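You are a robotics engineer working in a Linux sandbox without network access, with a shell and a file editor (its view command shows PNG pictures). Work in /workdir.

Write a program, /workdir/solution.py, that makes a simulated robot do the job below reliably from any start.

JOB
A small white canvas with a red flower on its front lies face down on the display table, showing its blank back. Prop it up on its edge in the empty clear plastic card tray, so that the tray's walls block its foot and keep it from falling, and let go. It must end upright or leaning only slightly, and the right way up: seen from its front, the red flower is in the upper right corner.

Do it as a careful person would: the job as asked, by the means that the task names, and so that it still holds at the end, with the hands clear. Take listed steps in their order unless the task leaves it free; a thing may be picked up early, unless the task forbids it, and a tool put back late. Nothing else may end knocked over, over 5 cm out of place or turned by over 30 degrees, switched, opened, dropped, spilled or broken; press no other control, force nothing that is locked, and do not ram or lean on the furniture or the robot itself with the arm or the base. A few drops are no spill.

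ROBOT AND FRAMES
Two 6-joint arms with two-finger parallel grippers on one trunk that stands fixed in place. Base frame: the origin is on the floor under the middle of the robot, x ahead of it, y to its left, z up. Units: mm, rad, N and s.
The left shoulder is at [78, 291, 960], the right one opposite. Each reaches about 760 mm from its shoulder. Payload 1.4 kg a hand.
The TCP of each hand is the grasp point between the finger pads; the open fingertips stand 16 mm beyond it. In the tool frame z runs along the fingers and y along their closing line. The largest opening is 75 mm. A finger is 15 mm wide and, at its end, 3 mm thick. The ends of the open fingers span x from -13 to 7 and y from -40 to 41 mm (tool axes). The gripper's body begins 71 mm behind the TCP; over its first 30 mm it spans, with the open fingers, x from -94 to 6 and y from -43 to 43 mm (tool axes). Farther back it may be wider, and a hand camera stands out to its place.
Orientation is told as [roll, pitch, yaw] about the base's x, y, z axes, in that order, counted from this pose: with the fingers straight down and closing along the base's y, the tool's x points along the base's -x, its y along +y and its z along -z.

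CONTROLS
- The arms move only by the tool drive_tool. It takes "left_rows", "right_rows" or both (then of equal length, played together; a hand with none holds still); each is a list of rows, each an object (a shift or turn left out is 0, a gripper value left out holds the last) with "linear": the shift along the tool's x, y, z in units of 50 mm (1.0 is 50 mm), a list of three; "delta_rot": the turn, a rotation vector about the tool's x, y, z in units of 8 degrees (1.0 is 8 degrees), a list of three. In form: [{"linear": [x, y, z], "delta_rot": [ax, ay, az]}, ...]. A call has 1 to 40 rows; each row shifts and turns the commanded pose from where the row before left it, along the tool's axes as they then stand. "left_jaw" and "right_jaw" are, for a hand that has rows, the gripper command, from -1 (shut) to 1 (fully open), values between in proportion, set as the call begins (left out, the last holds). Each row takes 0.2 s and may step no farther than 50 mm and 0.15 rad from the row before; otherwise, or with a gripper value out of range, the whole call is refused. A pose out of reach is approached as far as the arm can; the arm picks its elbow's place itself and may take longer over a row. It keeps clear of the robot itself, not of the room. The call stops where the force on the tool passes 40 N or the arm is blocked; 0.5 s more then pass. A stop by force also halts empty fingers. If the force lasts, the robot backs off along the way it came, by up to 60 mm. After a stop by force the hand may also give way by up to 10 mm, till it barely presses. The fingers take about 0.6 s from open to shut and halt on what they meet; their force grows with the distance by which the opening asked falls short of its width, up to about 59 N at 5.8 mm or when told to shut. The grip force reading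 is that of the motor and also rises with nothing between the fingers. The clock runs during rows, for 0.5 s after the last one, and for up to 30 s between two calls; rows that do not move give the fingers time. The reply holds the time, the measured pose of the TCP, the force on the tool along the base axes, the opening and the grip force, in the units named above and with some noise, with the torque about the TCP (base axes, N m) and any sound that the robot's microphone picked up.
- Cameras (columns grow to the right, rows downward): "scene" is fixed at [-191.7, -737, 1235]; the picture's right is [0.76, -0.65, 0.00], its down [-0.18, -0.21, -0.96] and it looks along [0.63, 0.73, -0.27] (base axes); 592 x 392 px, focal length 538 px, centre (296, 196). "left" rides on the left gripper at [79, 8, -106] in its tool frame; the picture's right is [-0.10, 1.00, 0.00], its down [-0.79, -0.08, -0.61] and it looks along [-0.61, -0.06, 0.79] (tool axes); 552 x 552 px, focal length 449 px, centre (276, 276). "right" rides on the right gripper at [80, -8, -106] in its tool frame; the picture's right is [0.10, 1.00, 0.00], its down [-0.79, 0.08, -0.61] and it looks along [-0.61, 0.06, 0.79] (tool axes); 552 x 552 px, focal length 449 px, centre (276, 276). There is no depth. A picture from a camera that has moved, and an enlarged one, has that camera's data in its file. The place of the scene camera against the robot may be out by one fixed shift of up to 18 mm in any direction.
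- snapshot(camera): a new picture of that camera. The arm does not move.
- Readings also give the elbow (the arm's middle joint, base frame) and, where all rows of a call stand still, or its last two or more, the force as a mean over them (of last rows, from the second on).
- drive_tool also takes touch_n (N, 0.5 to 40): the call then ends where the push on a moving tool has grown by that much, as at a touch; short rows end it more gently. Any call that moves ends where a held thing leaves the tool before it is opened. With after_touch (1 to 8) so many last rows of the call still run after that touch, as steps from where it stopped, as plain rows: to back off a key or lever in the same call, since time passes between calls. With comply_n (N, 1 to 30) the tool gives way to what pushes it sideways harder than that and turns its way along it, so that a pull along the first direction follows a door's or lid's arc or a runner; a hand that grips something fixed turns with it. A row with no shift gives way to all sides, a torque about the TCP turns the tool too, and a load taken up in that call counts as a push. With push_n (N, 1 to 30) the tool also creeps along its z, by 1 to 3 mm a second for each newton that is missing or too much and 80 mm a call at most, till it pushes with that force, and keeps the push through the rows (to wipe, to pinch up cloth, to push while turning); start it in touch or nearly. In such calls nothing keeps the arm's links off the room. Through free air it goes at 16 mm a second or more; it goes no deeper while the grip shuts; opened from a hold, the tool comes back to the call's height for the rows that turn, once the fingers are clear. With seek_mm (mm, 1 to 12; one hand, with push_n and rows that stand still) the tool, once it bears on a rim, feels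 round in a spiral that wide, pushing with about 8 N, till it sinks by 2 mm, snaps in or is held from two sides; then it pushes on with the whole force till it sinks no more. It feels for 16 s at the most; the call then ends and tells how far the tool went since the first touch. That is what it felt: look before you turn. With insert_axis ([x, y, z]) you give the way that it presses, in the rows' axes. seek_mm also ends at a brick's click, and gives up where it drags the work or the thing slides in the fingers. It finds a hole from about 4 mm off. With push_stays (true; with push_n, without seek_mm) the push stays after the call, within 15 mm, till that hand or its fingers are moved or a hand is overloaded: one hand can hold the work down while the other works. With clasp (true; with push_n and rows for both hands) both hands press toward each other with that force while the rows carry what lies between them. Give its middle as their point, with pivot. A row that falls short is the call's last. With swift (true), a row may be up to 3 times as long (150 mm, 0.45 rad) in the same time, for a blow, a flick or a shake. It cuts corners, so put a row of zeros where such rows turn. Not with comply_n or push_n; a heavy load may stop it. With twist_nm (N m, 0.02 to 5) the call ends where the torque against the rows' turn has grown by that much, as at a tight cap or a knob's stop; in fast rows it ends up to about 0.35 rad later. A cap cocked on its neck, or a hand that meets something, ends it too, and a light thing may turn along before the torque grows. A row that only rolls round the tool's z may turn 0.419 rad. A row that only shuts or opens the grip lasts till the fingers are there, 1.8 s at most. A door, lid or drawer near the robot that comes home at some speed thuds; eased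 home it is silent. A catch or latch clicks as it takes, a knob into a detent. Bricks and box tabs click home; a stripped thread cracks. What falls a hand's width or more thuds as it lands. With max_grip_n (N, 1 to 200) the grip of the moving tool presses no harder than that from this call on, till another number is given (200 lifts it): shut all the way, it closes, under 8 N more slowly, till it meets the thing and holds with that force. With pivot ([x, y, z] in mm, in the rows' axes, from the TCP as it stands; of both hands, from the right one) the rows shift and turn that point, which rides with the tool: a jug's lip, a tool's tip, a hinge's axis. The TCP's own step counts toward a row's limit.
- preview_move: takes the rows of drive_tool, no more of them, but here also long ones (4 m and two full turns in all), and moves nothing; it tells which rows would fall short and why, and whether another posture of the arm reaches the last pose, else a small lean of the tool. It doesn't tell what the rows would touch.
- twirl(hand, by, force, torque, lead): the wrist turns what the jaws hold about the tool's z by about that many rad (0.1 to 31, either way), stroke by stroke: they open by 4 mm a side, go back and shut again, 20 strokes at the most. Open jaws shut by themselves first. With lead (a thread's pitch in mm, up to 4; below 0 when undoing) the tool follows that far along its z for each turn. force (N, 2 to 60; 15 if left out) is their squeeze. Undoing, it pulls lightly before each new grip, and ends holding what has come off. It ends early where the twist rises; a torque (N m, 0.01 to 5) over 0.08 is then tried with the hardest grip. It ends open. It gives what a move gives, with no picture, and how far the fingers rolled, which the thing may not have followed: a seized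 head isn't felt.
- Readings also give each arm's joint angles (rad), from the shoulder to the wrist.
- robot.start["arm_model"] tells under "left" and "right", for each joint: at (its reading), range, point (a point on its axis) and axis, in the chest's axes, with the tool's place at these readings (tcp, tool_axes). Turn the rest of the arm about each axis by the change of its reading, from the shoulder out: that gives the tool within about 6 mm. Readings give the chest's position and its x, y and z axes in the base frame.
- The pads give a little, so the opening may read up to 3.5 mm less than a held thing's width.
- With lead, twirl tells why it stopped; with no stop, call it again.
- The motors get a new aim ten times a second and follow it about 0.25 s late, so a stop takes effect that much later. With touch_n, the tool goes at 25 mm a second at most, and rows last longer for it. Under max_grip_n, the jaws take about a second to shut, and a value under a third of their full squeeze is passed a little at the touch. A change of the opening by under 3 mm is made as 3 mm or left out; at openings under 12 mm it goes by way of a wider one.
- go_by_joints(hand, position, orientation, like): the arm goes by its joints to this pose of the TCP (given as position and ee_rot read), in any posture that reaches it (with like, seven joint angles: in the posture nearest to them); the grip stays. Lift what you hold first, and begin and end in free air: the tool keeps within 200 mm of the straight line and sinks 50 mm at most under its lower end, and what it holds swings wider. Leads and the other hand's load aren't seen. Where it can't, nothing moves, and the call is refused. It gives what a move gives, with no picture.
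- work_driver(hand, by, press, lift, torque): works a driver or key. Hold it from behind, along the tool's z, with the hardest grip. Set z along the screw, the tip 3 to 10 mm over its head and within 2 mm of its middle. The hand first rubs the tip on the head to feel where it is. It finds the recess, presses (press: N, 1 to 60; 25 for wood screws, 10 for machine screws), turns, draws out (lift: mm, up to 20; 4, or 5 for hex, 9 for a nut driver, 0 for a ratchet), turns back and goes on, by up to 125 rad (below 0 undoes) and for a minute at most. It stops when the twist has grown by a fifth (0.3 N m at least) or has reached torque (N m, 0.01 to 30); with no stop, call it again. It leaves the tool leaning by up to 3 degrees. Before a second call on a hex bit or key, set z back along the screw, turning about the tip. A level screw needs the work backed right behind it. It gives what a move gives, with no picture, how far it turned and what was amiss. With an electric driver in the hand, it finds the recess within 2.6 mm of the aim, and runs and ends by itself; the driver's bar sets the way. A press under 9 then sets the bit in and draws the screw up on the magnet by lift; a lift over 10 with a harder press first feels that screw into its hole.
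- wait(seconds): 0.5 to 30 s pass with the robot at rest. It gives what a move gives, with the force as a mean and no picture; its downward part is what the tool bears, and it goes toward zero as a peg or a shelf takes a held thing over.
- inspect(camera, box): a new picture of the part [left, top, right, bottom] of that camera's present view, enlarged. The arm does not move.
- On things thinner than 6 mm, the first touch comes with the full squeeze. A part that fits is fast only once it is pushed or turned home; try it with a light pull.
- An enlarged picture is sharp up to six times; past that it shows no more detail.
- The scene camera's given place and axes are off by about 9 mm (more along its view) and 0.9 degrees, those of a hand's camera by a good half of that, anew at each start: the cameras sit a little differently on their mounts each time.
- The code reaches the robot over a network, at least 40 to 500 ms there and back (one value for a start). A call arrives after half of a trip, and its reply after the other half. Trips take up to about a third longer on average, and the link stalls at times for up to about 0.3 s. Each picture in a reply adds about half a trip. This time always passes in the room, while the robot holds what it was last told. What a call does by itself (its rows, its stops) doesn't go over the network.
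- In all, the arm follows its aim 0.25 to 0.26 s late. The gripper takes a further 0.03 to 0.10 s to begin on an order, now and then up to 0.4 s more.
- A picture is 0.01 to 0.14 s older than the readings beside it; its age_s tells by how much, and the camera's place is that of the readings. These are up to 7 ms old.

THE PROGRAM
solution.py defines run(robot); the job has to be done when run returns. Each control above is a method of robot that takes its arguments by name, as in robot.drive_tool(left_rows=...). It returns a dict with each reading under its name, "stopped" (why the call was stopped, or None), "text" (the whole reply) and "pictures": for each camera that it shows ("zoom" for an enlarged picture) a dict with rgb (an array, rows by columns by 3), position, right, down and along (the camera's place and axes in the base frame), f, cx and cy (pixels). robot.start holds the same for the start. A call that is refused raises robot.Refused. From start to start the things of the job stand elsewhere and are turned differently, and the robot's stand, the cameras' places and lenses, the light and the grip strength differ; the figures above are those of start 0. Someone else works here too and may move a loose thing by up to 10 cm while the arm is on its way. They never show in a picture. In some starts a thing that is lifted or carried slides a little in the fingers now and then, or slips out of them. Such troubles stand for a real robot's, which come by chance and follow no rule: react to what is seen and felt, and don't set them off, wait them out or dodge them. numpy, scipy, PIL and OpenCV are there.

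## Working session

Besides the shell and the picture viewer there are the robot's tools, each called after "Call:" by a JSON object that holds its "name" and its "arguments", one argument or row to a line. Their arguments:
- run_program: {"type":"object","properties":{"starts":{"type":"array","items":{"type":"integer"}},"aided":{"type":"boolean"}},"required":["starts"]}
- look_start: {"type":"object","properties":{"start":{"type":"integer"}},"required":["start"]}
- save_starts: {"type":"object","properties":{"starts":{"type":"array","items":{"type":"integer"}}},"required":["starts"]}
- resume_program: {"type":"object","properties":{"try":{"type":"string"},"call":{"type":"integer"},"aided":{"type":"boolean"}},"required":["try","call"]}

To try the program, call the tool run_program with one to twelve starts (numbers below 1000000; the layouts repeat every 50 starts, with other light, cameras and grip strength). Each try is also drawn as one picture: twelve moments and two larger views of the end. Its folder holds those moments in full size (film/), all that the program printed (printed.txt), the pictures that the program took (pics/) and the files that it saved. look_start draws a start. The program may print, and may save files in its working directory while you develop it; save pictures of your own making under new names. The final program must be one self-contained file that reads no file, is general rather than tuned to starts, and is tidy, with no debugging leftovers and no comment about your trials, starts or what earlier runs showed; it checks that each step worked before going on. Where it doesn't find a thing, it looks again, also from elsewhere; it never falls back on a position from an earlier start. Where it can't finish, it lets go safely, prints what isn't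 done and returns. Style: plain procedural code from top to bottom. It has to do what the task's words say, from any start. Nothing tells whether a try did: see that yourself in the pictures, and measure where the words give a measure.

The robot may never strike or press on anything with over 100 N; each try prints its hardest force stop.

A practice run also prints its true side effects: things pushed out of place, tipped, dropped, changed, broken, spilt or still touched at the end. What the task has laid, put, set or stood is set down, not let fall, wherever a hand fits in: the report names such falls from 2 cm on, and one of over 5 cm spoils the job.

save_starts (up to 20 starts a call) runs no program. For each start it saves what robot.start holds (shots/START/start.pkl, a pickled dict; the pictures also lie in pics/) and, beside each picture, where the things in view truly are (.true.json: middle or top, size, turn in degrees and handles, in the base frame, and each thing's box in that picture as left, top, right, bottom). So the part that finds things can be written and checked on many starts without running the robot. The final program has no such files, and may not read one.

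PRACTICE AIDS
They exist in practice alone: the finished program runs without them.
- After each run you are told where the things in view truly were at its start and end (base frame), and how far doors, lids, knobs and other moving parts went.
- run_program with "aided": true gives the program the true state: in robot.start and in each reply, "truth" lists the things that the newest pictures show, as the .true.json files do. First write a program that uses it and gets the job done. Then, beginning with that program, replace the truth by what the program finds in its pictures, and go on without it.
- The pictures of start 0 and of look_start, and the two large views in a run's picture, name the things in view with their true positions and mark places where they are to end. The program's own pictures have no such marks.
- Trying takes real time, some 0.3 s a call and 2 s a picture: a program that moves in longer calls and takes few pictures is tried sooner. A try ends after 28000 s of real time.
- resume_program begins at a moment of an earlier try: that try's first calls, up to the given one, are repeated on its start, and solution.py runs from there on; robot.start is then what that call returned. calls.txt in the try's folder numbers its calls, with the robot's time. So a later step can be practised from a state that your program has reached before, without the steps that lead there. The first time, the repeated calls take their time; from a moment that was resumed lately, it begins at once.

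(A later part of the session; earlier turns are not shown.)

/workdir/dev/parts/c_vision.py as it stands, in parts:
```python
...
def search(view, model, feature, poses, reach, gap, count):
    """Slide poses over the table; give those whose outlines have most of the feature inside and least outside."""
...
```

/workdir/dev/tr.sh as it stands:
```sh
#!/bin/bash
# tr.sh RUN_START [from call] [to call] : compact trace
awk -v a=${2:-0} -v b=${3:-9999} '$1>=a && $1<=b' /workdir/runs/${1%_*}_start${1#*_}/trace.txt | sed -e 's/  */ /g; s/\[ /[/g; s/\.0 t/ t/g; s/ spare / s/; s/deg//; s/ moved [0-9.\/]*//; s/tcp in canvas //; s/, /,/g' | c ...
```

Call:
{"name": "run_program", "arguments": {
  "starts": [65,79,17,68,33,86],
  "aided": true
}}

```text
start 65: the program ran to its end; ended at 71 s after 29 calls; force stops 0; side effects: none; picture: runs/033_start65/film.png
truly, at the start (base frame, mm): red flower canvas middle [593.0, 31.0, 752.0], turned 180.0 degrees; right card tray top [612.0, -94.0, 742.0], turned 166.0 degrees; right acrylic card tray middle [612.0, -94.0, 785.0], turned 166.0 degrees; wire flower middle [580.0, 466.0, 771.0], turned -102.0 degrees; contact card bundle middle [611.0, -239.0, 773.0], turned -104.0 degrees; picture sign middle [664.0, -252.0, 826.0], turned -104.0 degrees; black loop flower middle [614.0, -363.0, 836.0], turned -89.0 degrees; business card stand middle [611.0, -239.0, 760.0], turned -104.0 degrees; potted scarlet roses middle [635.0, 559.0, 813.0], turned -90.0 degrees; wire flower middle [630.0, 369.0, 762.0], turned -90.0 degrees
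truly, at the end (base frame, mm): red flower canvas middle [571.0, 29.0, 752.0], turned -179.0 degrees; right card tray top [612.0, -94.0, 742.0], turned 166.0 degrees; right acrylic card tray middle [612.0, -94.0, 785.0], turned 166.0 degrees; black loop flower middle [614.0, -363.0, 836.0], turned -89.0 degrees; workshop flyer pad middle [693.0, 202.0, 887.0], turned -95.0 degrees; clipboard middle [696.0, 202.0, 889.0], turned -95.0 degrees; wire easel middle [709.0, 201.0, 834.0], turned -95.0 degrees; contact card bundle middle [611.0, -239.0, 773.0], turned -104.0 degrees; business card stand middle [611.0, -239.0, 760.0], turned -104.0 degrees; picture sign middle [664.0, -252.0, 826.0], turned -104.0 degrees; clipboard clip middle [738.0, 199.0, 1015.0], turned to -1.1 degrees (shut -3.0, open 25.0); small clear bottle middle [634.0, -388.0, 789.0], turned -90.0 degrees; wire flower middle [630.0, 369.0, 762.0], turned -90.0 degrees; mixed rose bunch middle [773.0, -366.0, 955.0], turned -90.0 degrees; ribbed blue vase middle [850.0, -106.0, 863.0], turned -90.0 degrees; gold-necked bottle middle [776.0, -386.0, 869.0], turned -90.0 degrees
truly, parts that move: clipboard clip turns from -3 (shut) to 25 (open) degrees: -1.1 at the start, -1.1 to -1.1 on the way, -1.1 at the end

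start 79: the program ran to its end; ended at 177 s after 67 calls; force stops 0; side effects: none; picture: runs/033_start79/film.png
truly, at the start (base frame, mm): red flower canvas middle [643.0, 31.0, 752.0], turned 180.0 degrees; right card tray top [654.0, -106.0, 742.0], turned 170.0 degrees; right acrylic card tray middle [654.0, -106.0, 785.0], turned 170.0 degrees; contact card bundle middle [661.0, -239.0, 773.0], turned -104.0 degrees; black loop flower middle [664.0, -363.0, 836.0], turned -89.0 degrees; business card stand middle [661.0, -239.0, 760.0], turned -104.0 degrees; picture sign middle [714.0, -252.0, 826.0], turned -104.0 degrees
truly, at the end (base frame, mm): red flower canvas middle [624.0, 30.0, 752.0], turned 180.0 degrees; right card tray top [654.0, -106.0, 742.0], turned 170.0 degrees; right acrylic card tray middle [654.0, -106.0, 785.0], turned 170.0 degrees; workshop flyer pad middle [743.0, 202.0, 887.0], turned -95.0 degrees; clipboard middle [747.0, 202.0, 889.0], turned -95.0 degrees; wire easel middle [759.0, 201.0, 834.0], turned -95.0 degrees; black loop flower middle [664.0, -363.0, 836.0], turned -89.0 degrees; contact card bundle middle [661.0, -239.0, 773.0], turned -104.0 degrees; business card stand middle [661.0, -239.0, 760.0], turned -104.0 degrees; picture sign middle [714.0, -252.0, 826.0], turned -104.0 degrees; clipboard clip middle [788.0, 199.0, 1015.0], turned to -1.1 degrees (shut -3.0, open 25.0); small clear bottle middle [684.0, -388.0, 789.0], turned -90.0 degrees; ribbed blue vase middle [900.0, -106.0, 863.0], turned -90.0 degrees; mixed rose bunch middle [823.0, -366.0, 955.0], turned -90.0 degrees
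truly, parts that move: clipboard clip turns from -3 (shut) to 25 (open) degrees: -1.1 at the start, -1.1 to -1.1 on the way, -1.1 at the end

start 17: the program ran to its end; ended at 227 s after 89 calls; force stops 0; side effects: none; picture: runs/033_start17/film.png
truly, at the start (base frame, mm): red flower canvas middle [592.0, -19.0, 752.0], turned 180.0 degrees; right card tray top [622.0, -149.0, 742.0], turned -19.0 degrees; contact card bundle middle [611.0, -289.0, 773.0], turned -104.0 degrees; picture sign middle [664.0, -302.0, 826.0], turned -104.0 degrees; workshop flyer pad middle [693.0, 152.0, 887.0], turned -95.0 degrees; clipboard middle [696.0, 152.0, 889.0], turned -95.0 degrees; business card stand middle [611.0, -289.0, 760.0], turned -104.0 degrees; right acrylic card tray middle [622.0, -149.0, 785.0], turned -19.0 degrees; clipboard clip middle [738.0, 149.0, 1015.0], turned to -1.1 degrees (shut -3.0, open 25.0); wire easel middle [709.0, 151.0, 834.0], turned -95.0 degrees; wire flower middle [630.0, 319.0, 762.0], turned -90.0 degrees; small clear bottle middle [634.0, -438.0, 789.0], turned -90.0 degrees
truly, at the end (base frame, mm): red flower canvas middle [576.0, -34.0, 752.0], turned -173.0 degrees; right card tray top [622.0, -149.0, 742.0], turned -19.0 degrees; right acrylic card tray middle [622.0, -149.0, 785.0], turned -19.0 degrees; workshop flyer pad middle [693.0, 152.0, 887.0], turned -95.0 degrees; clipboard middle [696.0, 152.0, 889.0], turned -95.0 degrees; wire easel middle [709.0, 151.0, 834.0], turned -95.0 degrees; black loop flower middle [614.0, -413.0, 836.0], turned -89.0 degrees; contact card bundle middle [611.0, -289.0, 773.0], turned -104.0 degrees; business card stand middle [611.0, -289.0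, 760.0], turned -104.0 degrees; picture sign middle [664.0, -302.0, 826.0], turned -104.0 degrees; clipboard clip middle [738.0, 149.0, 1015.0], turned to -1.1 degrees (shut -3.0, open 25.0); ribbed blue vase middle [850.0, -156.0, 863.0], turned -90.0 degrees; small clear bottle middle [634.0, -438.0, 789.0], turned -90.0 degrees; mixed rose bunch middle [773.0, -416.0, 955.0], turned -90.0 degrees; white dahlia bouquet middle [838.0, -136.0, 988.0], turned -90.0 degrees; black pen middle [802.0, -325.0, 745.0], turned -72.0 degrees
truly, parts that move: clipboard clip turns from -3 (shut) to 25 (open) degrees: -1.1 at the start, -1.1 to -1.1 on the way, -1.1 at the end
FAILED Setback("the canvas did not come over the table's edge")

start 68: the program ran to its end; ended at 203 s after 77 calls; force stops 0; side effects: none; picture: runs/033_start68/film.png
truly, at the start (base frame, mm): red flower canvas middle [593.0, 81.0, 752.0], turned 180.0 degrees; right card tray top [638.0, -52.0, 742.0], turned -4.0 degrees; black loop flower middle [614.0, -313.0, 836.0], turned -89.0 degrees; contact card bundle middle [611.0, -189.0, 773.0], turned -104.0 degrees; picture sign middle [664.0, -202.0, 826.0], turned -104.0 degrees; business card stand middle [611.0, -189.0, 760.0], turned -104.0 degrees; right acrylic card tray middle [638.0, -52.0, 785.0], turned -4.0 degrees; workshop flyer pad middle [693.0, 252.0, 887.0], turned -95.0 degrees; clipboard middle [697.0, 252.0, 889.0], turned -95.0 degrees
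truly, at the end (base frame, mm): red flower canvas middle [573.0, 81.0, 752.0], turned -178.0 degrees; right card tray top [638.0, -52.0, 742.0], turned -4.0 degrees; right acrylic card tray middle [638.0, -52.0, 785.0], turned -4.0 degrees; black loop flower middle [614.0, -313.0, 836.0], turned -89.0 degrees; workshop flyer pad middle [693.0, 252.0, 887.0], turned -95.0 degrees; clipboard middle [697.0, 252.0, 889.0], turned -95.0 degrees; wire easel middle [709.0, 251.0, 834.0], turned -95.0 degrees; contact card bundle middle [611.0, -189.0, 773.0], turned -104.0 degrees; business card stand middle [611.0, -189.0, 760.0], turned -104.0 degrees; small clear bottle middle [634.0, -338.0, 789.0], turned -90.0 degrees; picture sign middle [664.0, -202.0, 826.0], turned -104.0 degrees; wire flower middle [630.0, 419.0, 762.0], turned -90.0 degrees; mixed rose bunch middle [773.0, -316.0, 955.0], turned -90.0 degrees; ribbed blue vase middle [850.0, -56.0, 863.0], turned -90.0 degrees; gold-necked bottle middle [776.0, -336.0, 869.0], turned -90.0 degrees; wire flower middle [580.0, 516.0, 771.0], turned -102.0 degrees

start 33: the program ran to its end; ended at 234 s after 89 calls; force stops 0; side effects: none; picture: runs/033_start33/film.png
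truly, at the start (base frame, mm): red flower canvas middle [642.0, -19.0, 752.0], turned -180.0 degrees; right card tray top [751.0, -110.0, 742.0], turned 1.0 degrees; contact card bundle middle [661.0, -289.0, 773.0], turned -104.0 degrees
truly, at the end (base frame, mm): red flower canvas middle [629.0, -19.0, 752.0], turned -180.0 degrees; right card tray top [751.0, -110.0, 742.0], turned 1.0 degrees; right acrylic card tray middle [751.0, -110.0, 785.0], turned 1.0 degrees; workshop flyer pad middle [743.0, 152.0, 887.0], turned -95.0 degrees; clipboard middle [746.0, 152.0, 889.0], turned -95.0 degrees; wire easel middle [759.0, 151.0, 834.0], turned -95.0 degrees; contact card bundle middle [661.0, -289.0, 773.0], turned -104.0 degrees; business card stand middle [661.0, -289.0, 760.0], turned -104.0 degrees; picture sign middle [714.0, -302.0, 826.0], turned -104.0 degrees; black loop flower middle [664.0, -413.0, 836.0], turned -89.0 degrees; clipboard clip middle [788.0, 149.0, 1015.0], turned to -1.1 degrees (shut -3.0, open 25.0); ribbed blue vase middle [900.0, -156.0, 863.0], turned -90.0 degrees; small clear bottle middle [684.0, -438.0, 789.0], turned -90.0 degrees; white dahlia bouquet middle [888.0, -136.0, 988.0], turned -90.0 degrees; yellow daisy sprig middle [998.0, 5.0, 897.0], turned -89.0 degrees; slim clear vase middle [1010.0, -9.0, 797.0], turned -90.0 degrees
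truly, parts that move: clipboard clip turns from -3 (shut) to 25 (open) degrees: -1.1 at the start, -1.1 to -1.1 on the way, -1.1 at the end
FAILED Setback("the canvas did not come over the table's edge")

start 86: the program ran to its end; ended at 116 s after 47 calls; force stops 0; side effects: none; picture: runs/033_start86/film.png
truly, at the start (base frame, mm): red flower canvas middle [592.0, -19.0, 752.0], turned -180.0 degrees; right card tray top [701.0, -110.0, 742.0], turned 1.0 degrees; workshop flyer pad middle [693.0, 152.0, 887.0], turned -95.0 degrees; clipboard middle [696.0, 152.0, 889.0], turned -95.0 degrees; contact card bundle middle [611.0, -289.0, 773.0], turned -104.0 degrees; picture sign middle [664.0, -302.0, 826.0], turned -104.0 degrees; business card stand middle [611.0, -289.0, 760.0], turned -104.0 degrees; black loop flower middle [614.0, -413.0, 836.0], turned -89.0 degrees; clipboard clip middle [738.0, 149.0, 1015.0], turned to -1.1 degrees (shut -3.0, open 25.0); wire flower middle [630.0, 319.0, 762.0], turned -90.0 degrees; wire easel middle [709.0, 151.0, 834.0], turned -95.0 degrees
truly, at the end (base frame, mm): red flower canvas middle [572.0, -19.0, 752.0], turned -178.0 degrees; right card tray top [701.0, -110.0, 742.0], turned 1.0 degrees; black loop flower middle [614.0, -413.0, 836.0], turned -89.0 degrees; right acrylic card tray middle [701.0, -110.0, 785.0], turned 1.0 degrees; workshop flyer pad middle [693.0, 152.0, 887.0], turned -95.0 degrees; clipboard middle [696.0, 152.0, 889.0], turned -95.0 degrees; wire easel middle [709.0, 151.0, 834.0], turned -95.0 degrees; contact card bundle middle [611.0, -289.0, 773.0], turned -104.0 degrees; picture sign middle [664.0, -302.0, 826.0], turned -104.0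 degrees; business card stand middle [611.0, -289.0, 760.0], turned -104.0 degrees; small clear bottle middle [634.0, -438.0, 789.0], turned -90.0 degrees; clipboard clip middle [738.0, 149.0, 1015.0], turned to -1.1 degrees (shut -3.0, open 25.0); wire flower middle [630.0, 319.0, 762.0], turned -90.0 degrees; mixed rose bunch middle [773.0, -416.0, 955.0], turned -90.0 degrees; ribbed blue vase middle [850.0, -156.0, 863.0], turned -90.0 degrees; gold-necked bottle middle [776.0, -436.0, 869.0], turned -90.0 degrees
truly, parts that move: clipboard clip turns from -3 (shut) to 25 (open) degrees: -1.1 at the start, -1.1 to -1.1 on the way, -1.1 at the end
```

```bash
cd /workdir/dev; cat > dr.py <<'E'
import sys,glob,re
for d in sorted(glob.glob(f'/workdir/runs/{sys.argv[1]}_start*')):
    t=open(d+'/trace.txt').read().split('\n'); print(d.split('start')[1])
    for i,l in enumerate(t):
        if '> drag' in l:
            g=[x for x in t[i:i+12] if ' go l' in x][:6]
            if len(g)<6: print('   ',t[i+1][12:]); continue
            P=[[float(v) for v in re.findall(r'\[([^\]]*)\]',x)[0].split()] for x in g]; E=[[float(v) for v in re.findall(r'\[([^\]]*)\]',x)[1].split()] for x in g]
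            C=[re.search(r'C=\[(\d+)',x)[1] for x in g]
            print('   ',re.sub(' +','',t[i+1].split('chose')[-1]),'stroke %.0f'%(P[3][0]-P[4][0]),'hand %.0f'%(P[3][0]+E[3][0]-P[4][0]-E[4][0]),'z',[e[2] for e in E[2:5]],'C',' '.join(C[1:]))
E
python dr.py 033; ./tr.sh 033_33 8 18
```

```text
17
    ((20,0),60,-20) stroke 31 hand 26 z [10.3, 7.8, 8.9] C 621 622 622 617 617
    ((20,0),60,-20) stroke 55 hand 49 z [9.8, 7.1, 8.4] C 617 617 617 605 605
    ((20,0),60,-20) stroke 44 hand 44 z [2.1, -9.7, -8.5] C 605 605 605 594 594
    ((20,0),60,-20) stroke 32 hand 29 z [8.6, 7.1, 7.7] C 594 594 594 587 587
    ((20,0),60,-20) stroke 26 hand 23 z [7.7, 5.6, 6.0] C 587 587 587 583 583
    ((20,0),60,-20) stroke 21 hand 19 z [8.7, 6.7, 6.5] C 583 583 583 580 579
    ((20,0),60,-20) stroke 19 hand 14 z [8.0, 5.7, 7.1] C 579 580 580 578 578
    ((20,0),60,-20) stroke 16 hand 13 z [8.8, 6.7, 7.8] C 578 578 578 576 576
33
    ((20,0),56,-20) stroke 31 hand 28 z [12.0, 11.4, 11.3] C 642 643 644 640 640
    ((20,0),56,-20) stroke 28 hand 26 z [11.5, 8.7, 10.4] C 640 640 641 637 637
    ((20,0),56,-20) stroke 26 hand 20 z [11.7, 8.8, 10.9] C 637 638 638 634 633
    ((20,0),60,-20) stroke 22 hand 19 z [10.2, 7.8, 9.2] C 633 634 634 632 630
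    ((20,0),60,-20) stroke 19 hand 15 z [10.1, 9.0, 9.5] C 630 630 630 630 630
    ((20,0),60,-20) stroke 18 hand 15 z [9.9, 8.5, 9.0] C 630 630 630 628 628
    ((20,0),60,-20) stroke 17 hand 14 z [10.0, 7.9, 9.5] C 628 629 630 629 629
    ((20,0),60,-20) stroke 17 hand 14 z [9.6, 8.4, 8.5] C 629 630 630 629 629
65
    ((20,0),60,-12) stroke 31 hand 27 z [3.1, 2.4, 2.3] C 593 593 593 579 579
    ((20,0),60,-12) stroke 18 hand 14 z [4.0, 1.7, 2.2] C 579 579 579 571 571
68
    ((20,0),60,-12) stroke 31 hand 29 z [7.4, 5.6, 6.4] C 593 593 593 588 588
    ((20,0),60,-12) stroke 27 hand 23 z [5.4, 3.9, 5.5] C 588 588 588 582 582
    ((20,0),60,-12) stroke 21 hand 18 z [6.0, 5.2, 5.4] C 582 582 582 580 580
    ((20,0),60,-12) stroke 18 hand 15 z [7.0, 5.6, 6.7] C 580 580 580 578 578
    ((20,0),60,-12) stroke 17 hand 13 z [6.8, 4.5, 6.1] C 578 579 579 576 576
    ((20,0),60,-12) stroke 15 hand 12 z [6.7, 5.3, 4.6] C 576 577 577 575 575
    ((20,0),60,-12) stroke 14 hand 14 z [6.2, 5.3, 5.1] C 575 575 575 573 573
79
    ((20,0),60,-12) stroke 31 hand 27 z [9.7, 7.3, 8.4] C 643 645 645 634 634
    ((20,0),60,-12) stroke 22 hand 18 z [7.6, 5.6, 6.7] C 634 635 635 631 631
    ((20,0),60,-12) stroke 19 hand 14 z [8.4, 6.5, 7.4] C 631 631 631 629 628
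    ((20,0),60,-12) stroke 17 hand 10 z [8.6, 6.3, 6.6] C 628 629 629 628 628
    ((20,0),60,-12) stroke 16 hand 14 z [7.5, 6.7, 6.7] C 628 628 628 627 627
    ((20,0),60,-12) stroke 15 hand 10 z [7.8, 5.8, 6.4] C 627 627 627 624 624
86
    ((20,0),60,-20) stroke 31 hand 30 z [2.0, 1.1, 0.6] C 592 592 592 586 586
    ((20,0),60,-20) stroke 25 hand 23 z [0.8, -0.9, 0.4] C 586 586 586 580 580
    ((20,0),60,-20) stroke 19 hand 17 z [0.0, -0.6, 0.1] C 580 580 580 576 576
    ((20,0),60,-20) stroke 15 hand 13 z [0.7, -1.2, 0.6] C 576 576 576 573 572
 8 13.9 FIT T [765.8 -116.9 735.9 hx-0.6 upz+ t1.7] score 1.04 | C=[642,-19,752] y-180 t90 T=[751,-110,785] y1 t0
 8 13.9 flower None
 9 20.1 go r [380. -350. 1000.] err [1.4 -2.1 1.3] 0.3 s28 w75.0 C=[642,-19,752] y-180 t90
 9 20.1 > draw_over_edge
 9 20.1 > look_from_near
 10 25.8 go l [542.1 -13.1 845.6] err [2. -1.7 0.1] 0.4 s14 w75.0 C=[642,-19,752] y-180 t90
 11 25.8 FIT C [647.3 -30.5 766.2 hx-178.3 upy- t5.1] score 1.98 | C=[642,-19,752] y-180 t90 T=[751,-110,785] y1 t0
 11 25.8 FIT C [647.2 -30.5 766.3 hx1.7 upy- t4.9] score 1.95 | C=[642,-19,752] y-180 t90 T=[751,-110,785] y1 t0
 11 25.8 level [645.3 -23.6 752.5 hx1.7 upy- t0.0] tilt [4.9 1.4 -0. ] offset [0. 0. -10.2]
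 11 25.8 EDGE [602.6 -23.4 740.0 hx1.0 upz+ t0.0] inset 42.7
 11 25.8 > drag
 11 25.8 chose ((20,0),56,-20)
 12 32.6 jaw l 0 -> 0.7 C=[642,-19,752] y-180 t90
 13 36.5 go l [616.8 -21.1 833.3] err [-1.8 0.6 -4. ] 0.5 s8 w0.7 C=[642,-19,752] y-180 t90
 14 38.1 go l [656.8 -20.4 793.3] err [-1.2 1. -3.5] 0.5 s7 w0.7 C=[642,-19,752] y-180 t90
 15 39.9 go l [656.8 -20.4 773.3] err [3.6 -1.7 12. ] 1.1 s7 w0.7 C=[643,-19,752] y-180 t90
 16 41.3 go l [656.8 -20.4 773.3] err [6.1 -2.9 11.4] 2.2 s7 w0.4 C=[644,-20,752] y-180 t90
 17 44.6 go l [626.1 -20.9 773.3] err [8.9 -4.3 11.3] 3.3 s8 w0.2 C=[640,-19,752] y-180 t90
 18 47.4 go l [596.1 -21.4 833.3] err [0.1 2. -3.7] 0.4 s7 w0.7 C=[640,-19,752] y-180 t90
```

```bash
cd /workdir/dev; ls; ls parts parts_v3; wc -l parts/*; cat build.sh; cat wrap.py; cat ed.py
```

```text
__pycache__
aik.py
base.py
build.sh
cross.py
cross2.py
cross3.py
data.py
dr.py
e1.py
e2.py
e3.py
e4.py
e5.py
e6.py
e7.py
ed.py
f2.py
feas.py
h1.py
h2.py
h3.py
j1.py
kin.py
lays.py
main.py
mont.py
parts
parts_v2
parts_v3
plan.py
plan2.py
r1.py
r2.py
rel.py
show.py
summ.py
t1.py
t2.py
t3.py
t4.py
t5.py
t6.py
t7.py
t8.py
t9.py
tr.sh
v1.py
v2.py
v3.py
v4.py
v5.py
vis.py
wrap.py
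x1.py
x2.py
x3.py
x4.py
x5.py
parts:
a_geometry.py
b_arms.py
c_vision.py
d_job.py

parts_v3:
a_geometry.py
b_arms.py
c_vision.py
d_job.py
  129 parts/a_geometry.py
  144 parts/b_arms.py
  257 parts/c_vision.py
  499 parts/d_job.py
 1029 total
#!/bin/bash
cd /workdir/dev; cat parts/*.py > main.py
if [ "$1" = final ]; then cp main.py ../solution.py; else cat main.py wrap.py $1 > ../solution.py; fi
python -m pyflakes main.py 2>/dev/null || python -m py_compile main.py


# ---------------------------------------------------------------- development logging
import pickle as _pk, traceback as _tb, time as _time
np.set_printoptions(precision=1, suppress=True, linewidth=220)
_LOG = []; _TR = {}; _F = open('trace.txt', 'w'); _N = [0, 0.0]; _DEPTH = [0]
def _say(*a):
    print(f'{_N[0]:3d} {_N[1]:5.1f}', ' ' * _DEPTH[0], *a, file=_F, flush=True)
def _p(T):
    if T is None: return 'None'
    R = T[:3, :3]; k = np.abs(R[2]).argmax()
    return f'[{T[0,3]:.1f} {T[1,3]:.1f} {T[2,3]:.1f} hx{heading_of(R[:,0]):.1f} up{"xyz"[k]}{"+-"[int(R[2,k]<0)]} t{np.degrees(np.arccos(min(1,abs(R[2,k])))):.1f}]'
def _truth():
    o = ''
    for k, t in _TR.items():
        o += f" {k}={[int(v) for v in t.get('centre') or t.get('top')]} y{t.get('yaw')} t{t.get('tilt')}"
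    return o
class _Proxy:
    def __init__(s, r): s.r = r; s.start = r.start; s.Refused = r.Refused; s._t(r.start)
    def _t(s, r):
        T = r.get('truth') or []
        if isinstance(T, dict): T = T['things']
        for t in T:
            if t['name'] == 'red flower canvas': _TR['C'] = t
            if t['name'] in ('right card tray', 'right acrylic card tray'): _TR['T'] = t
    def __getattr__(s, n):
        def f(**k):
            r = getattr(s.r, n)(**k); _N[0] += 1; _N[1] = r.get('time', _N[1]); s._t(r)
            if n in ('snapshot', 'inspect'): _LOG.append(('pic', _N[0], k, r['pictures'], dict(_TR)))
            if n == 'drive_tool':
                h = 'left' if 'left_rows' in k else 'right'
                extra = [l for l in r['text'].split('\n') if ':' not in l or l.split(':')[0] not in r]
                _LOG.append(('drive', _N[0], h, {a: b for a, b in r.items() if a not in ('pictures', 'truth')}))
                if r['stopped'] or any('sound' in a or 'hear' in a for a in r): _say('!!', r['stopped'], {a: r[a] for a in r if 'sound' in a or 'hear' in a})
                if extra: _say('??', extra)
            return r
        return f
def _wrap(name, show):
    g = globals(); f = g.get(name)
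    if f is None: return
    def w(*a, **k):
        if show is None: _say('>', name); _DEPTH[0] += 1
        try: r = f(*a, **k)
        except Setback as e:
            if name == 'do_job': _say('SETBACK', e, [x.name for x in _tb.extract_tb(e.__traceback__) if x.name != 'w'], _truth())
            raise
        finally:
            if show is None: _DEPTH[0] -= 1
        if show: show(r, *a, **k)
        return r
    g[name] = w
def _go(r, arm, *goals, **k):
    H = hand(arm); _LOG.append(('go', _N[0], arm.name, solve(arm, goals[-1])[0], arm.q.copy(), arm.aim.copy(), arm.sag.copy(), arm.grip is not None, k.get('free', True))); _say('go', arm.name[0], at(goals[-1]), 'err', at(H) - at(goals[-1]), f'{apart(H, goals[-1])[1]:.1f}deg spare {solve(arm, goals[-1])[1]:.0f} w{arm.width}', _truth().split(' T=')[0])
def _fit(r, view, model, guesses, leeway, hidden=None):
    _LOG.append(('fit', _N[0], 'C' if model is CANVAS else 'T', SimpleNamespace(**vars(view)), r, guesses, dict(_TR), [], hidden, leeway))
    _say('FIT', 'C' if model is CANVAS else 'T', _p(r[0]), f'score {r[1]:.2f} moved {apart(r[0], guesses[0])[0]:.1f}/{apart(r[0], guesses[0])[1]:.1f} |', _truth())
_wrap('fit_canvas', lambda r, view, guess, leeway, hidden=None: _fit(r, view, CANVAS, [guess], leeway, hidden))
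_wrap('go', _go); _wrap('best_fit', _fit)
_wrap('open_to', lambda r, arm, w, **k: _say('jaw', arm.name[0], w, '->', arm.width, _truth().split(' T=')[0]))
_wrap('level', lambda r, arm, *a: _say('level', _p(r), 'tilt', np.degrees(turn_of(arm.tilt)), 'offset', arm.offset))
_wrap('find_table_edge', lambda r, v, c, *a: (_say('EDGE', _p(r), r is not None and f'inset {inset(c, r):.1f}'), _LOG.append(('edge', _N[0], SimpleNamespace(**vars(v)), (r, 0), c, dict(_TR)))))
_wrap('see_held', lambda r, arm, w, **k: _say('held h', f'{height(held(arm)):.1f}', 'tcp in canvas', at(inverse(arm.grip)), f'dip {np.degrees(np.arcsin(-inverse(arm.grip)[2,2])):.1f}', 'corr', np.degrees(turn_of(arm.tilt)), arm.offset))
_wrap('by_flower', lambda r, *a: _say('flower', _p(r)))
_wrap('easiest', lambda r, *a: isinstance(r, np.ndarray) or _say('chose', r))
for _n in 'do_job survey look_from_near drag draw_over_edge start_watching pick_up stand_up set_down plan_placing shift_grip reach_round take_bearings check_result set_into_tray find_tray bring_over_tray release let_go take_standing verify'.split(): _wrap(_n, None)
_run = run
def run(robot):
    t0 = _time.process_time()
    try: _run(_Proxy(robot))
    except Exception as e:
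        _say('EXC', repr(e), [f.name for f in _tb.extract_tb(e.__traceback__) if f.name != 'w'], '' if isinstance(e, Setback) else _tb.format_exc()); print('FAILED', repr(e))
    _say('end cpu', _time.process_time() - t0, _truth())
    _pk.dump(_LOG, open('log.pkl', 'wb'))
import re
def sub(path, old, new, n=1):
    s=open(path).read(); assert s.count(old)>=1, (path, old[:60]); open(path,'w').write(s.replace(old,new,n))
def func(path, name, new):
    s=open(path).read(); m=re.search(r'^def '+name+r'\(.*?(?=\n\n\n|\Z)', s, re.S|re.M); assert m, name
    end=m.end()+(3 if not new and s[m.end():] else 0)
    open(path,'w').write(s[:m.start()]+new.strip('\n')+s[end:]+('' if s[m.end():] else '\n'))
A,B,C,D=['parts/'+f for f in ('a_geometry.py','b_arms.py','c_vision.py','d_job.py')]
```

```bash
cd /workdir/dev; cat parts/a_geometry.py parts/b_arms.py
```

```text
"""Stand the face-down flower canvas upright in the clear card tray.

The left hand draws the canvas part way over the table's edge and then watches with its camera.
The right hand takes the canvas by its faces, stands it up, takes it again from above and sets it
into the tray. Lengths are in mm. A pose is a 4 x 4 matrix. The canvas's axes are x along its
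width, y out of its front and z to the top of the picture; the tray's are x along it and y
toward its tall wall.
"""
import itertools
from types import SimpleNamespace

import cv2
import numpy as np
from scipy.ndimage import gaussian_filter1d
from scipy.spatial.transform import Rotation

X, Y, Z = np.eye(3)
TABLE = 740.0
HALF = np.array([54.0, 12.5, 61.0])
CANVAS_BOXES = [[(-53.7, -12.3, -60.7), (53.7, 9.3, 60.7)]]
FLOWER_ANGLE = -15.0
TRAY_FLOOR = 2.5
OVER_WALL = 115.0
TRAY_BOXES = [[(-59.1, -30.2, 1.3), (59.1, 30.2, 1.3)],
              [(-59.1, 29.7, 2), (59.1, 29.7, 89.5)],
              [(-59.1, -29.7, 2), (59.1, -29.7, 21.5)],
              [(-58.6, -28.3, 2), (-58.6, 28.3, 59.7)],
              [(58.6, -28.3, 2), (58.6, 28.3, 59.7)]]
TIP_ANGLE = 12.0
OVER_EDGE = 20.0
HAND_HULL = [*itertools.product((-15, 9), (-17, 17), [18]), *itertools.product((-96, 10), (-45, 45), (-71, -200))]
CANVAS_HULL = (HALF + 2) * list(itertools.product((-1, 1), repeat=3))
FINGERTIP = np.array([0.0, 0.0, 16.0])
JOINTS = [0, 1, 3, 4, 5, 6]
JOINT_LAG = np.array([3.3, 13, 7.5, 7, 4.5, 4.5]) / 1000
JOINT_GIVE = np.array([10, 10, 10, 54, 54, 54]) / 1e6
LOAD_SAG = np.array([0, -6, -4, -13, 0, 0]) / 1000
PROFILE_STEP = 0.35


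class Setback(Exception):
    """A step did not work out; the job goes on from a fresh look."""


# Geometry

def unit(v):
    return v / (np.linalg.norm(v, axis=-1, keepdims=True) + 1e-12)


def turn(vector):
    return cv2.Rodrigues(np.asarray(vector, float))[0]


def turn_of(R):
    return Rotation.from_matrix(R).as_rotvec()


def about(axis, degrees):
    return turn(np.radians(degrees) * axis)


def heading_of(v):
    return np.degrees(np.arctan2(v[1], v[0]))


def pose(R=np.eye(3), position=(0, 0, 0)):
    T = np.eye(4)
    T[:3, :3], T[:3, 3] = R, position
    return T


def rot(T):
    return T[:3, :3]


def at(T, local=(0, 0, 0)):
    return np.asarray(local, float) @ rot(T).T + T[:3, 3]


def moved(T, shift):
    return pose(rot(T), at(T) + shift)


def inverse(T):
    return np.linalg.inv(T)


def between(A, B, share):
    R = turn(share * turn_of(rot(B) @ rot(A).T)) @ rot(A)
    return pose(R, at(A) + share * (at(B) - at(A)))


def apart(A, B):
    """Distance in mm and angle in degrees between two poses."""
    return np.linalg.norm(at(A) - at(B)), np.degrees(np.linalg.norm(turn_of(rot(A) @ rot(B).T)))


def close(A, B, mm, degrees):
    distance, angle = apart(A, B)
    return distance <= mm and angle <= degrees


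def pointing(heading, dip):
    """Tool axes with the fingers along a heading, dipped below level, closing sideways."""
    return about(Z, heading) @ about(Y, 90 + dip)


def height(canvas):
    """How far the canvas's lowest corner is above the table."""
    return at(canvas)[2] - np.abs(rot(canvas)[2]) @ HALF - TABLE


def at_height(canvas, clearance):
    return moved(canvas, (clearance - height(canvas)) * Z)


def lies(canvas):
    return abs(canvas[2, 1]) > 0.7


def at_rest(canvas):
    """The canvas set squarely on the table on the face that is most nearly down."""
    up = rot(canvas)[:, np.abs(rot(canvas)[2]).argmax()]
    axis = np.cross(up * np.sign(up[2]), Z)
    R = turn(unit(axis) * np.arcsin(np.linalg.norm(axis))) @ rot(canvas)
    return at_height(pose(R, at(canvas)), 0)


# Arms

def make_arm(robot, name):
    start = robot.start
    model = {key: np.array(value, float) for key, value in start['arm_model'][name].items()}
    arm = SimpleNamespace(
        robot=robot, name=name, chest=pose(np.array(start['chest axes']).T, start['chest position']),
        axes=unit(model['axis'][JOINTS]), points=model['point'][JOINTS], home=model['at'][JOINTS],
        limits=model['range'][JOINTS].T, tool=pose(model['tool_axes'].T, model['tcp']),
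        sag=np.zeros(6), lean=np.zeros(6), tilt=np.eye(3), offset=np.zeros(3), grip=None)
    upper, fore = unit(np.diff(arm.points[1:4], axis=0))
    arm.straight = arm.home[2] - np.arccos(upper @ fore)
    take_readings(arm, start)
    arm.aim = arm.q.copy()
    arm.lens = start['pictures'][name]
    arm.camera = inverse(forward(arm, arm.q)[0]) @ camera_pose(arm.lens)
    return arm


def take_readings(arm, reply):
    arm.q = np.array(reply[arm.name + '_joint angles'], float)[JOINTS]
    arm.width = reply[arm.name + '_width']


def forward(arm, q):
    """The tool's pose by the motors at the joint angles q, and the joints' axes and places."""
    R, t = rot(arm.chest), at(arm.chest)
    axes, points = [], []
    for axis, point, change in zip(arm.axes, arm.points, q - arm.home):
        axes.append(R @ axis)
        points.append(R @ point + t)
        R = R @ turn(axis * change)
        t = points[-1] - R @ point
    return pose(R, t) @ arm.tool, np.array(axes), np.array(points)


def hand(arm):
    """The tool's pose, corrected by what the cameras have shown."""
    T = forward(arm, arm.q)[0]
    return pose(arm.tilt @ rot(T), at(T) + arm.offset)


def correct(arm, true_hand):
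    T = forward(arm, arm.q)[0]
    arm.tilt, arm.offset = rot(true_hand) @ rot(T).T, at(true_hand) - at(T)


def solve(arm, goal):
    """Joint angles for a tool pose, and the degrees to spare there (negative if out of reach)."""
    R, position = arm.tilt.T @ rot(goal), at(goal) - arm.offset
    lowest, highest = arm.limits.copy()
    lowest[2] = arm.straight + 0.2
    answers = []
    for q in (np.array([0.5, 1.0, 1.3, 0.0, 1.57, 0.0]), arm.q):
        for _ in range(40):
            T, axes, points = forward(arm, q)
            error = np.r_[(position - at(T)) / 200, turn_of(R @ rot(T).T)]
            J = np.hstack([np.cross(axes, at(T) - points) / 200, axes])
            step = np.linalg.solve(J @ J.T + 1e-3 * np.eye(6), J @ error)
            before, q = q, np.clip(q + step * min(1, 0.4 / (np.abs(step).max() + 1e-9)), lowest, highest)
            if np.abs(q - before).max() < 1e-4:
                break
        spare = np.minimum(q - lowest, highest - q) * [1, 1, 0.4, 1, 1, 1]
        answers.append((q, np.degrees(spare.min() - np.linalg.norm(error))))
        if answers[-1][1] > -10:
            break
    return max(answers, key=lambda answer: answer[1])


def easiest(arm, options, poses_of, wanted=5):
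    """The first option whose poses all leave the joints room, or else the best one in reach."""
    best, most = None, 0
    for option in options:
        spare = 90
        for goal in poses_of(option):
            spare = min(spare, solve(arm, goal)[1])
            if spare <= most:
                break
        if spare >= wanted:
            return option
        if spare > most:
            best, most = option, spare
    if best is None:
        raise Setback(f'the work is out of reach of the {arm.name} arm')
    return best


def drive(arm, rows, jaw=None, **limits):
    if jaw is not None:
        limits[arm.name + '_jaw'] = jaw
    for first in range(0, len(rows), 40):
        reply = arm.robot.drive_tool(**{arm.name + '_rows': rows[first:first + 40]}, **limits)
        take_readings(arm, reply)
        if reply['stopped'] or 'out of reach' in reply['text']:
            arm.aim, arm.lean = arm.q.copy(), np.zeros(6)
            raise Setback(reply['stopped'] or f'the {arm.name} arm fell short')


def open_to(arm, width, **limits):
    drive(arm, [{}] * 2, jaw=width / 37.5 - 1, **limits)


def rows_to(arm, aim, pace):
    """Rows that take the commanded joint angles straight to a new aim."""
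    aim, count = np.clip(aim, *(arm.limits + [[0.01], [-0.01]])), 1
    while True:
        path = [forward(arm, angles)[0] for angles in np.linspace(arm.aim, aim, count + 1)]
        steps = [inverse(A) @ B for A, B in zip(path, path[1:])]
        if all(close(step, pose(), pace, min(0.3 * pace, 8)) for step in steps):
            break
        count += 1 + count // 4
    arm.aim = aim
    return [{'linear': (at(step) / 50).tolist(), 'delta_rot': (turn_of(rot(step)) / np.radians(8)).tolist()}
            for step in steps if not close(step, pose(), 0.01, 0.01)]


def go(arm, *goals, pace=25, free=True, push=(0, 0, 0)):
    """Move through tool poses, aiming each soft joint past its goal by its friction, its sag and any push in N."""
    answers = [solve(arm, goal) for goal in goals]
    if min(spare for _, spare in answers) < -3:
        raise Setback(f'a pose is out of reach of the {arm.name} arm')
    T, axes, points = forward(arm, arm.q)
    lean = JOINT_GIVE * (np.cross(axes, at(T, FINGERTIP) - points) @ push)
    sag = arm.sag + (0 if arm.grip is None else LOAD_SAG)
    rows, q = [], arm.q
    for wanted, _ in answers:
        way = np.sign(wanted - q) * (np.abs(wanted - q) > 0.2 * JOINT_LAG)
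        taut = np.where(way, q + sag + way * JOINT_LAG, arm.aim - arm.lean) + lean
        rows += rows_to(arm, taut, 25) + rows_to(arm, taut + wanted - q, pace)
        q, arm.lean = wanted, lean
    drive(arm, rows + [{}])
    if free:
        arm.sag = np.clip(arm.sag + 0.3 * np.abs(way) * (q - arm.q), -0.03, 0.03)


def settle(arm, *goals, pace=25, within=3.0):
    """Move, then repeat the last pose till the readings agree with it."""
    go(arm, *goals, pace=pace)
    for _ in range(4):
        if close(hand(arm), goals[-1], within, 1.2):
            break
        go(arm, goals[-1], pace=pace)
```

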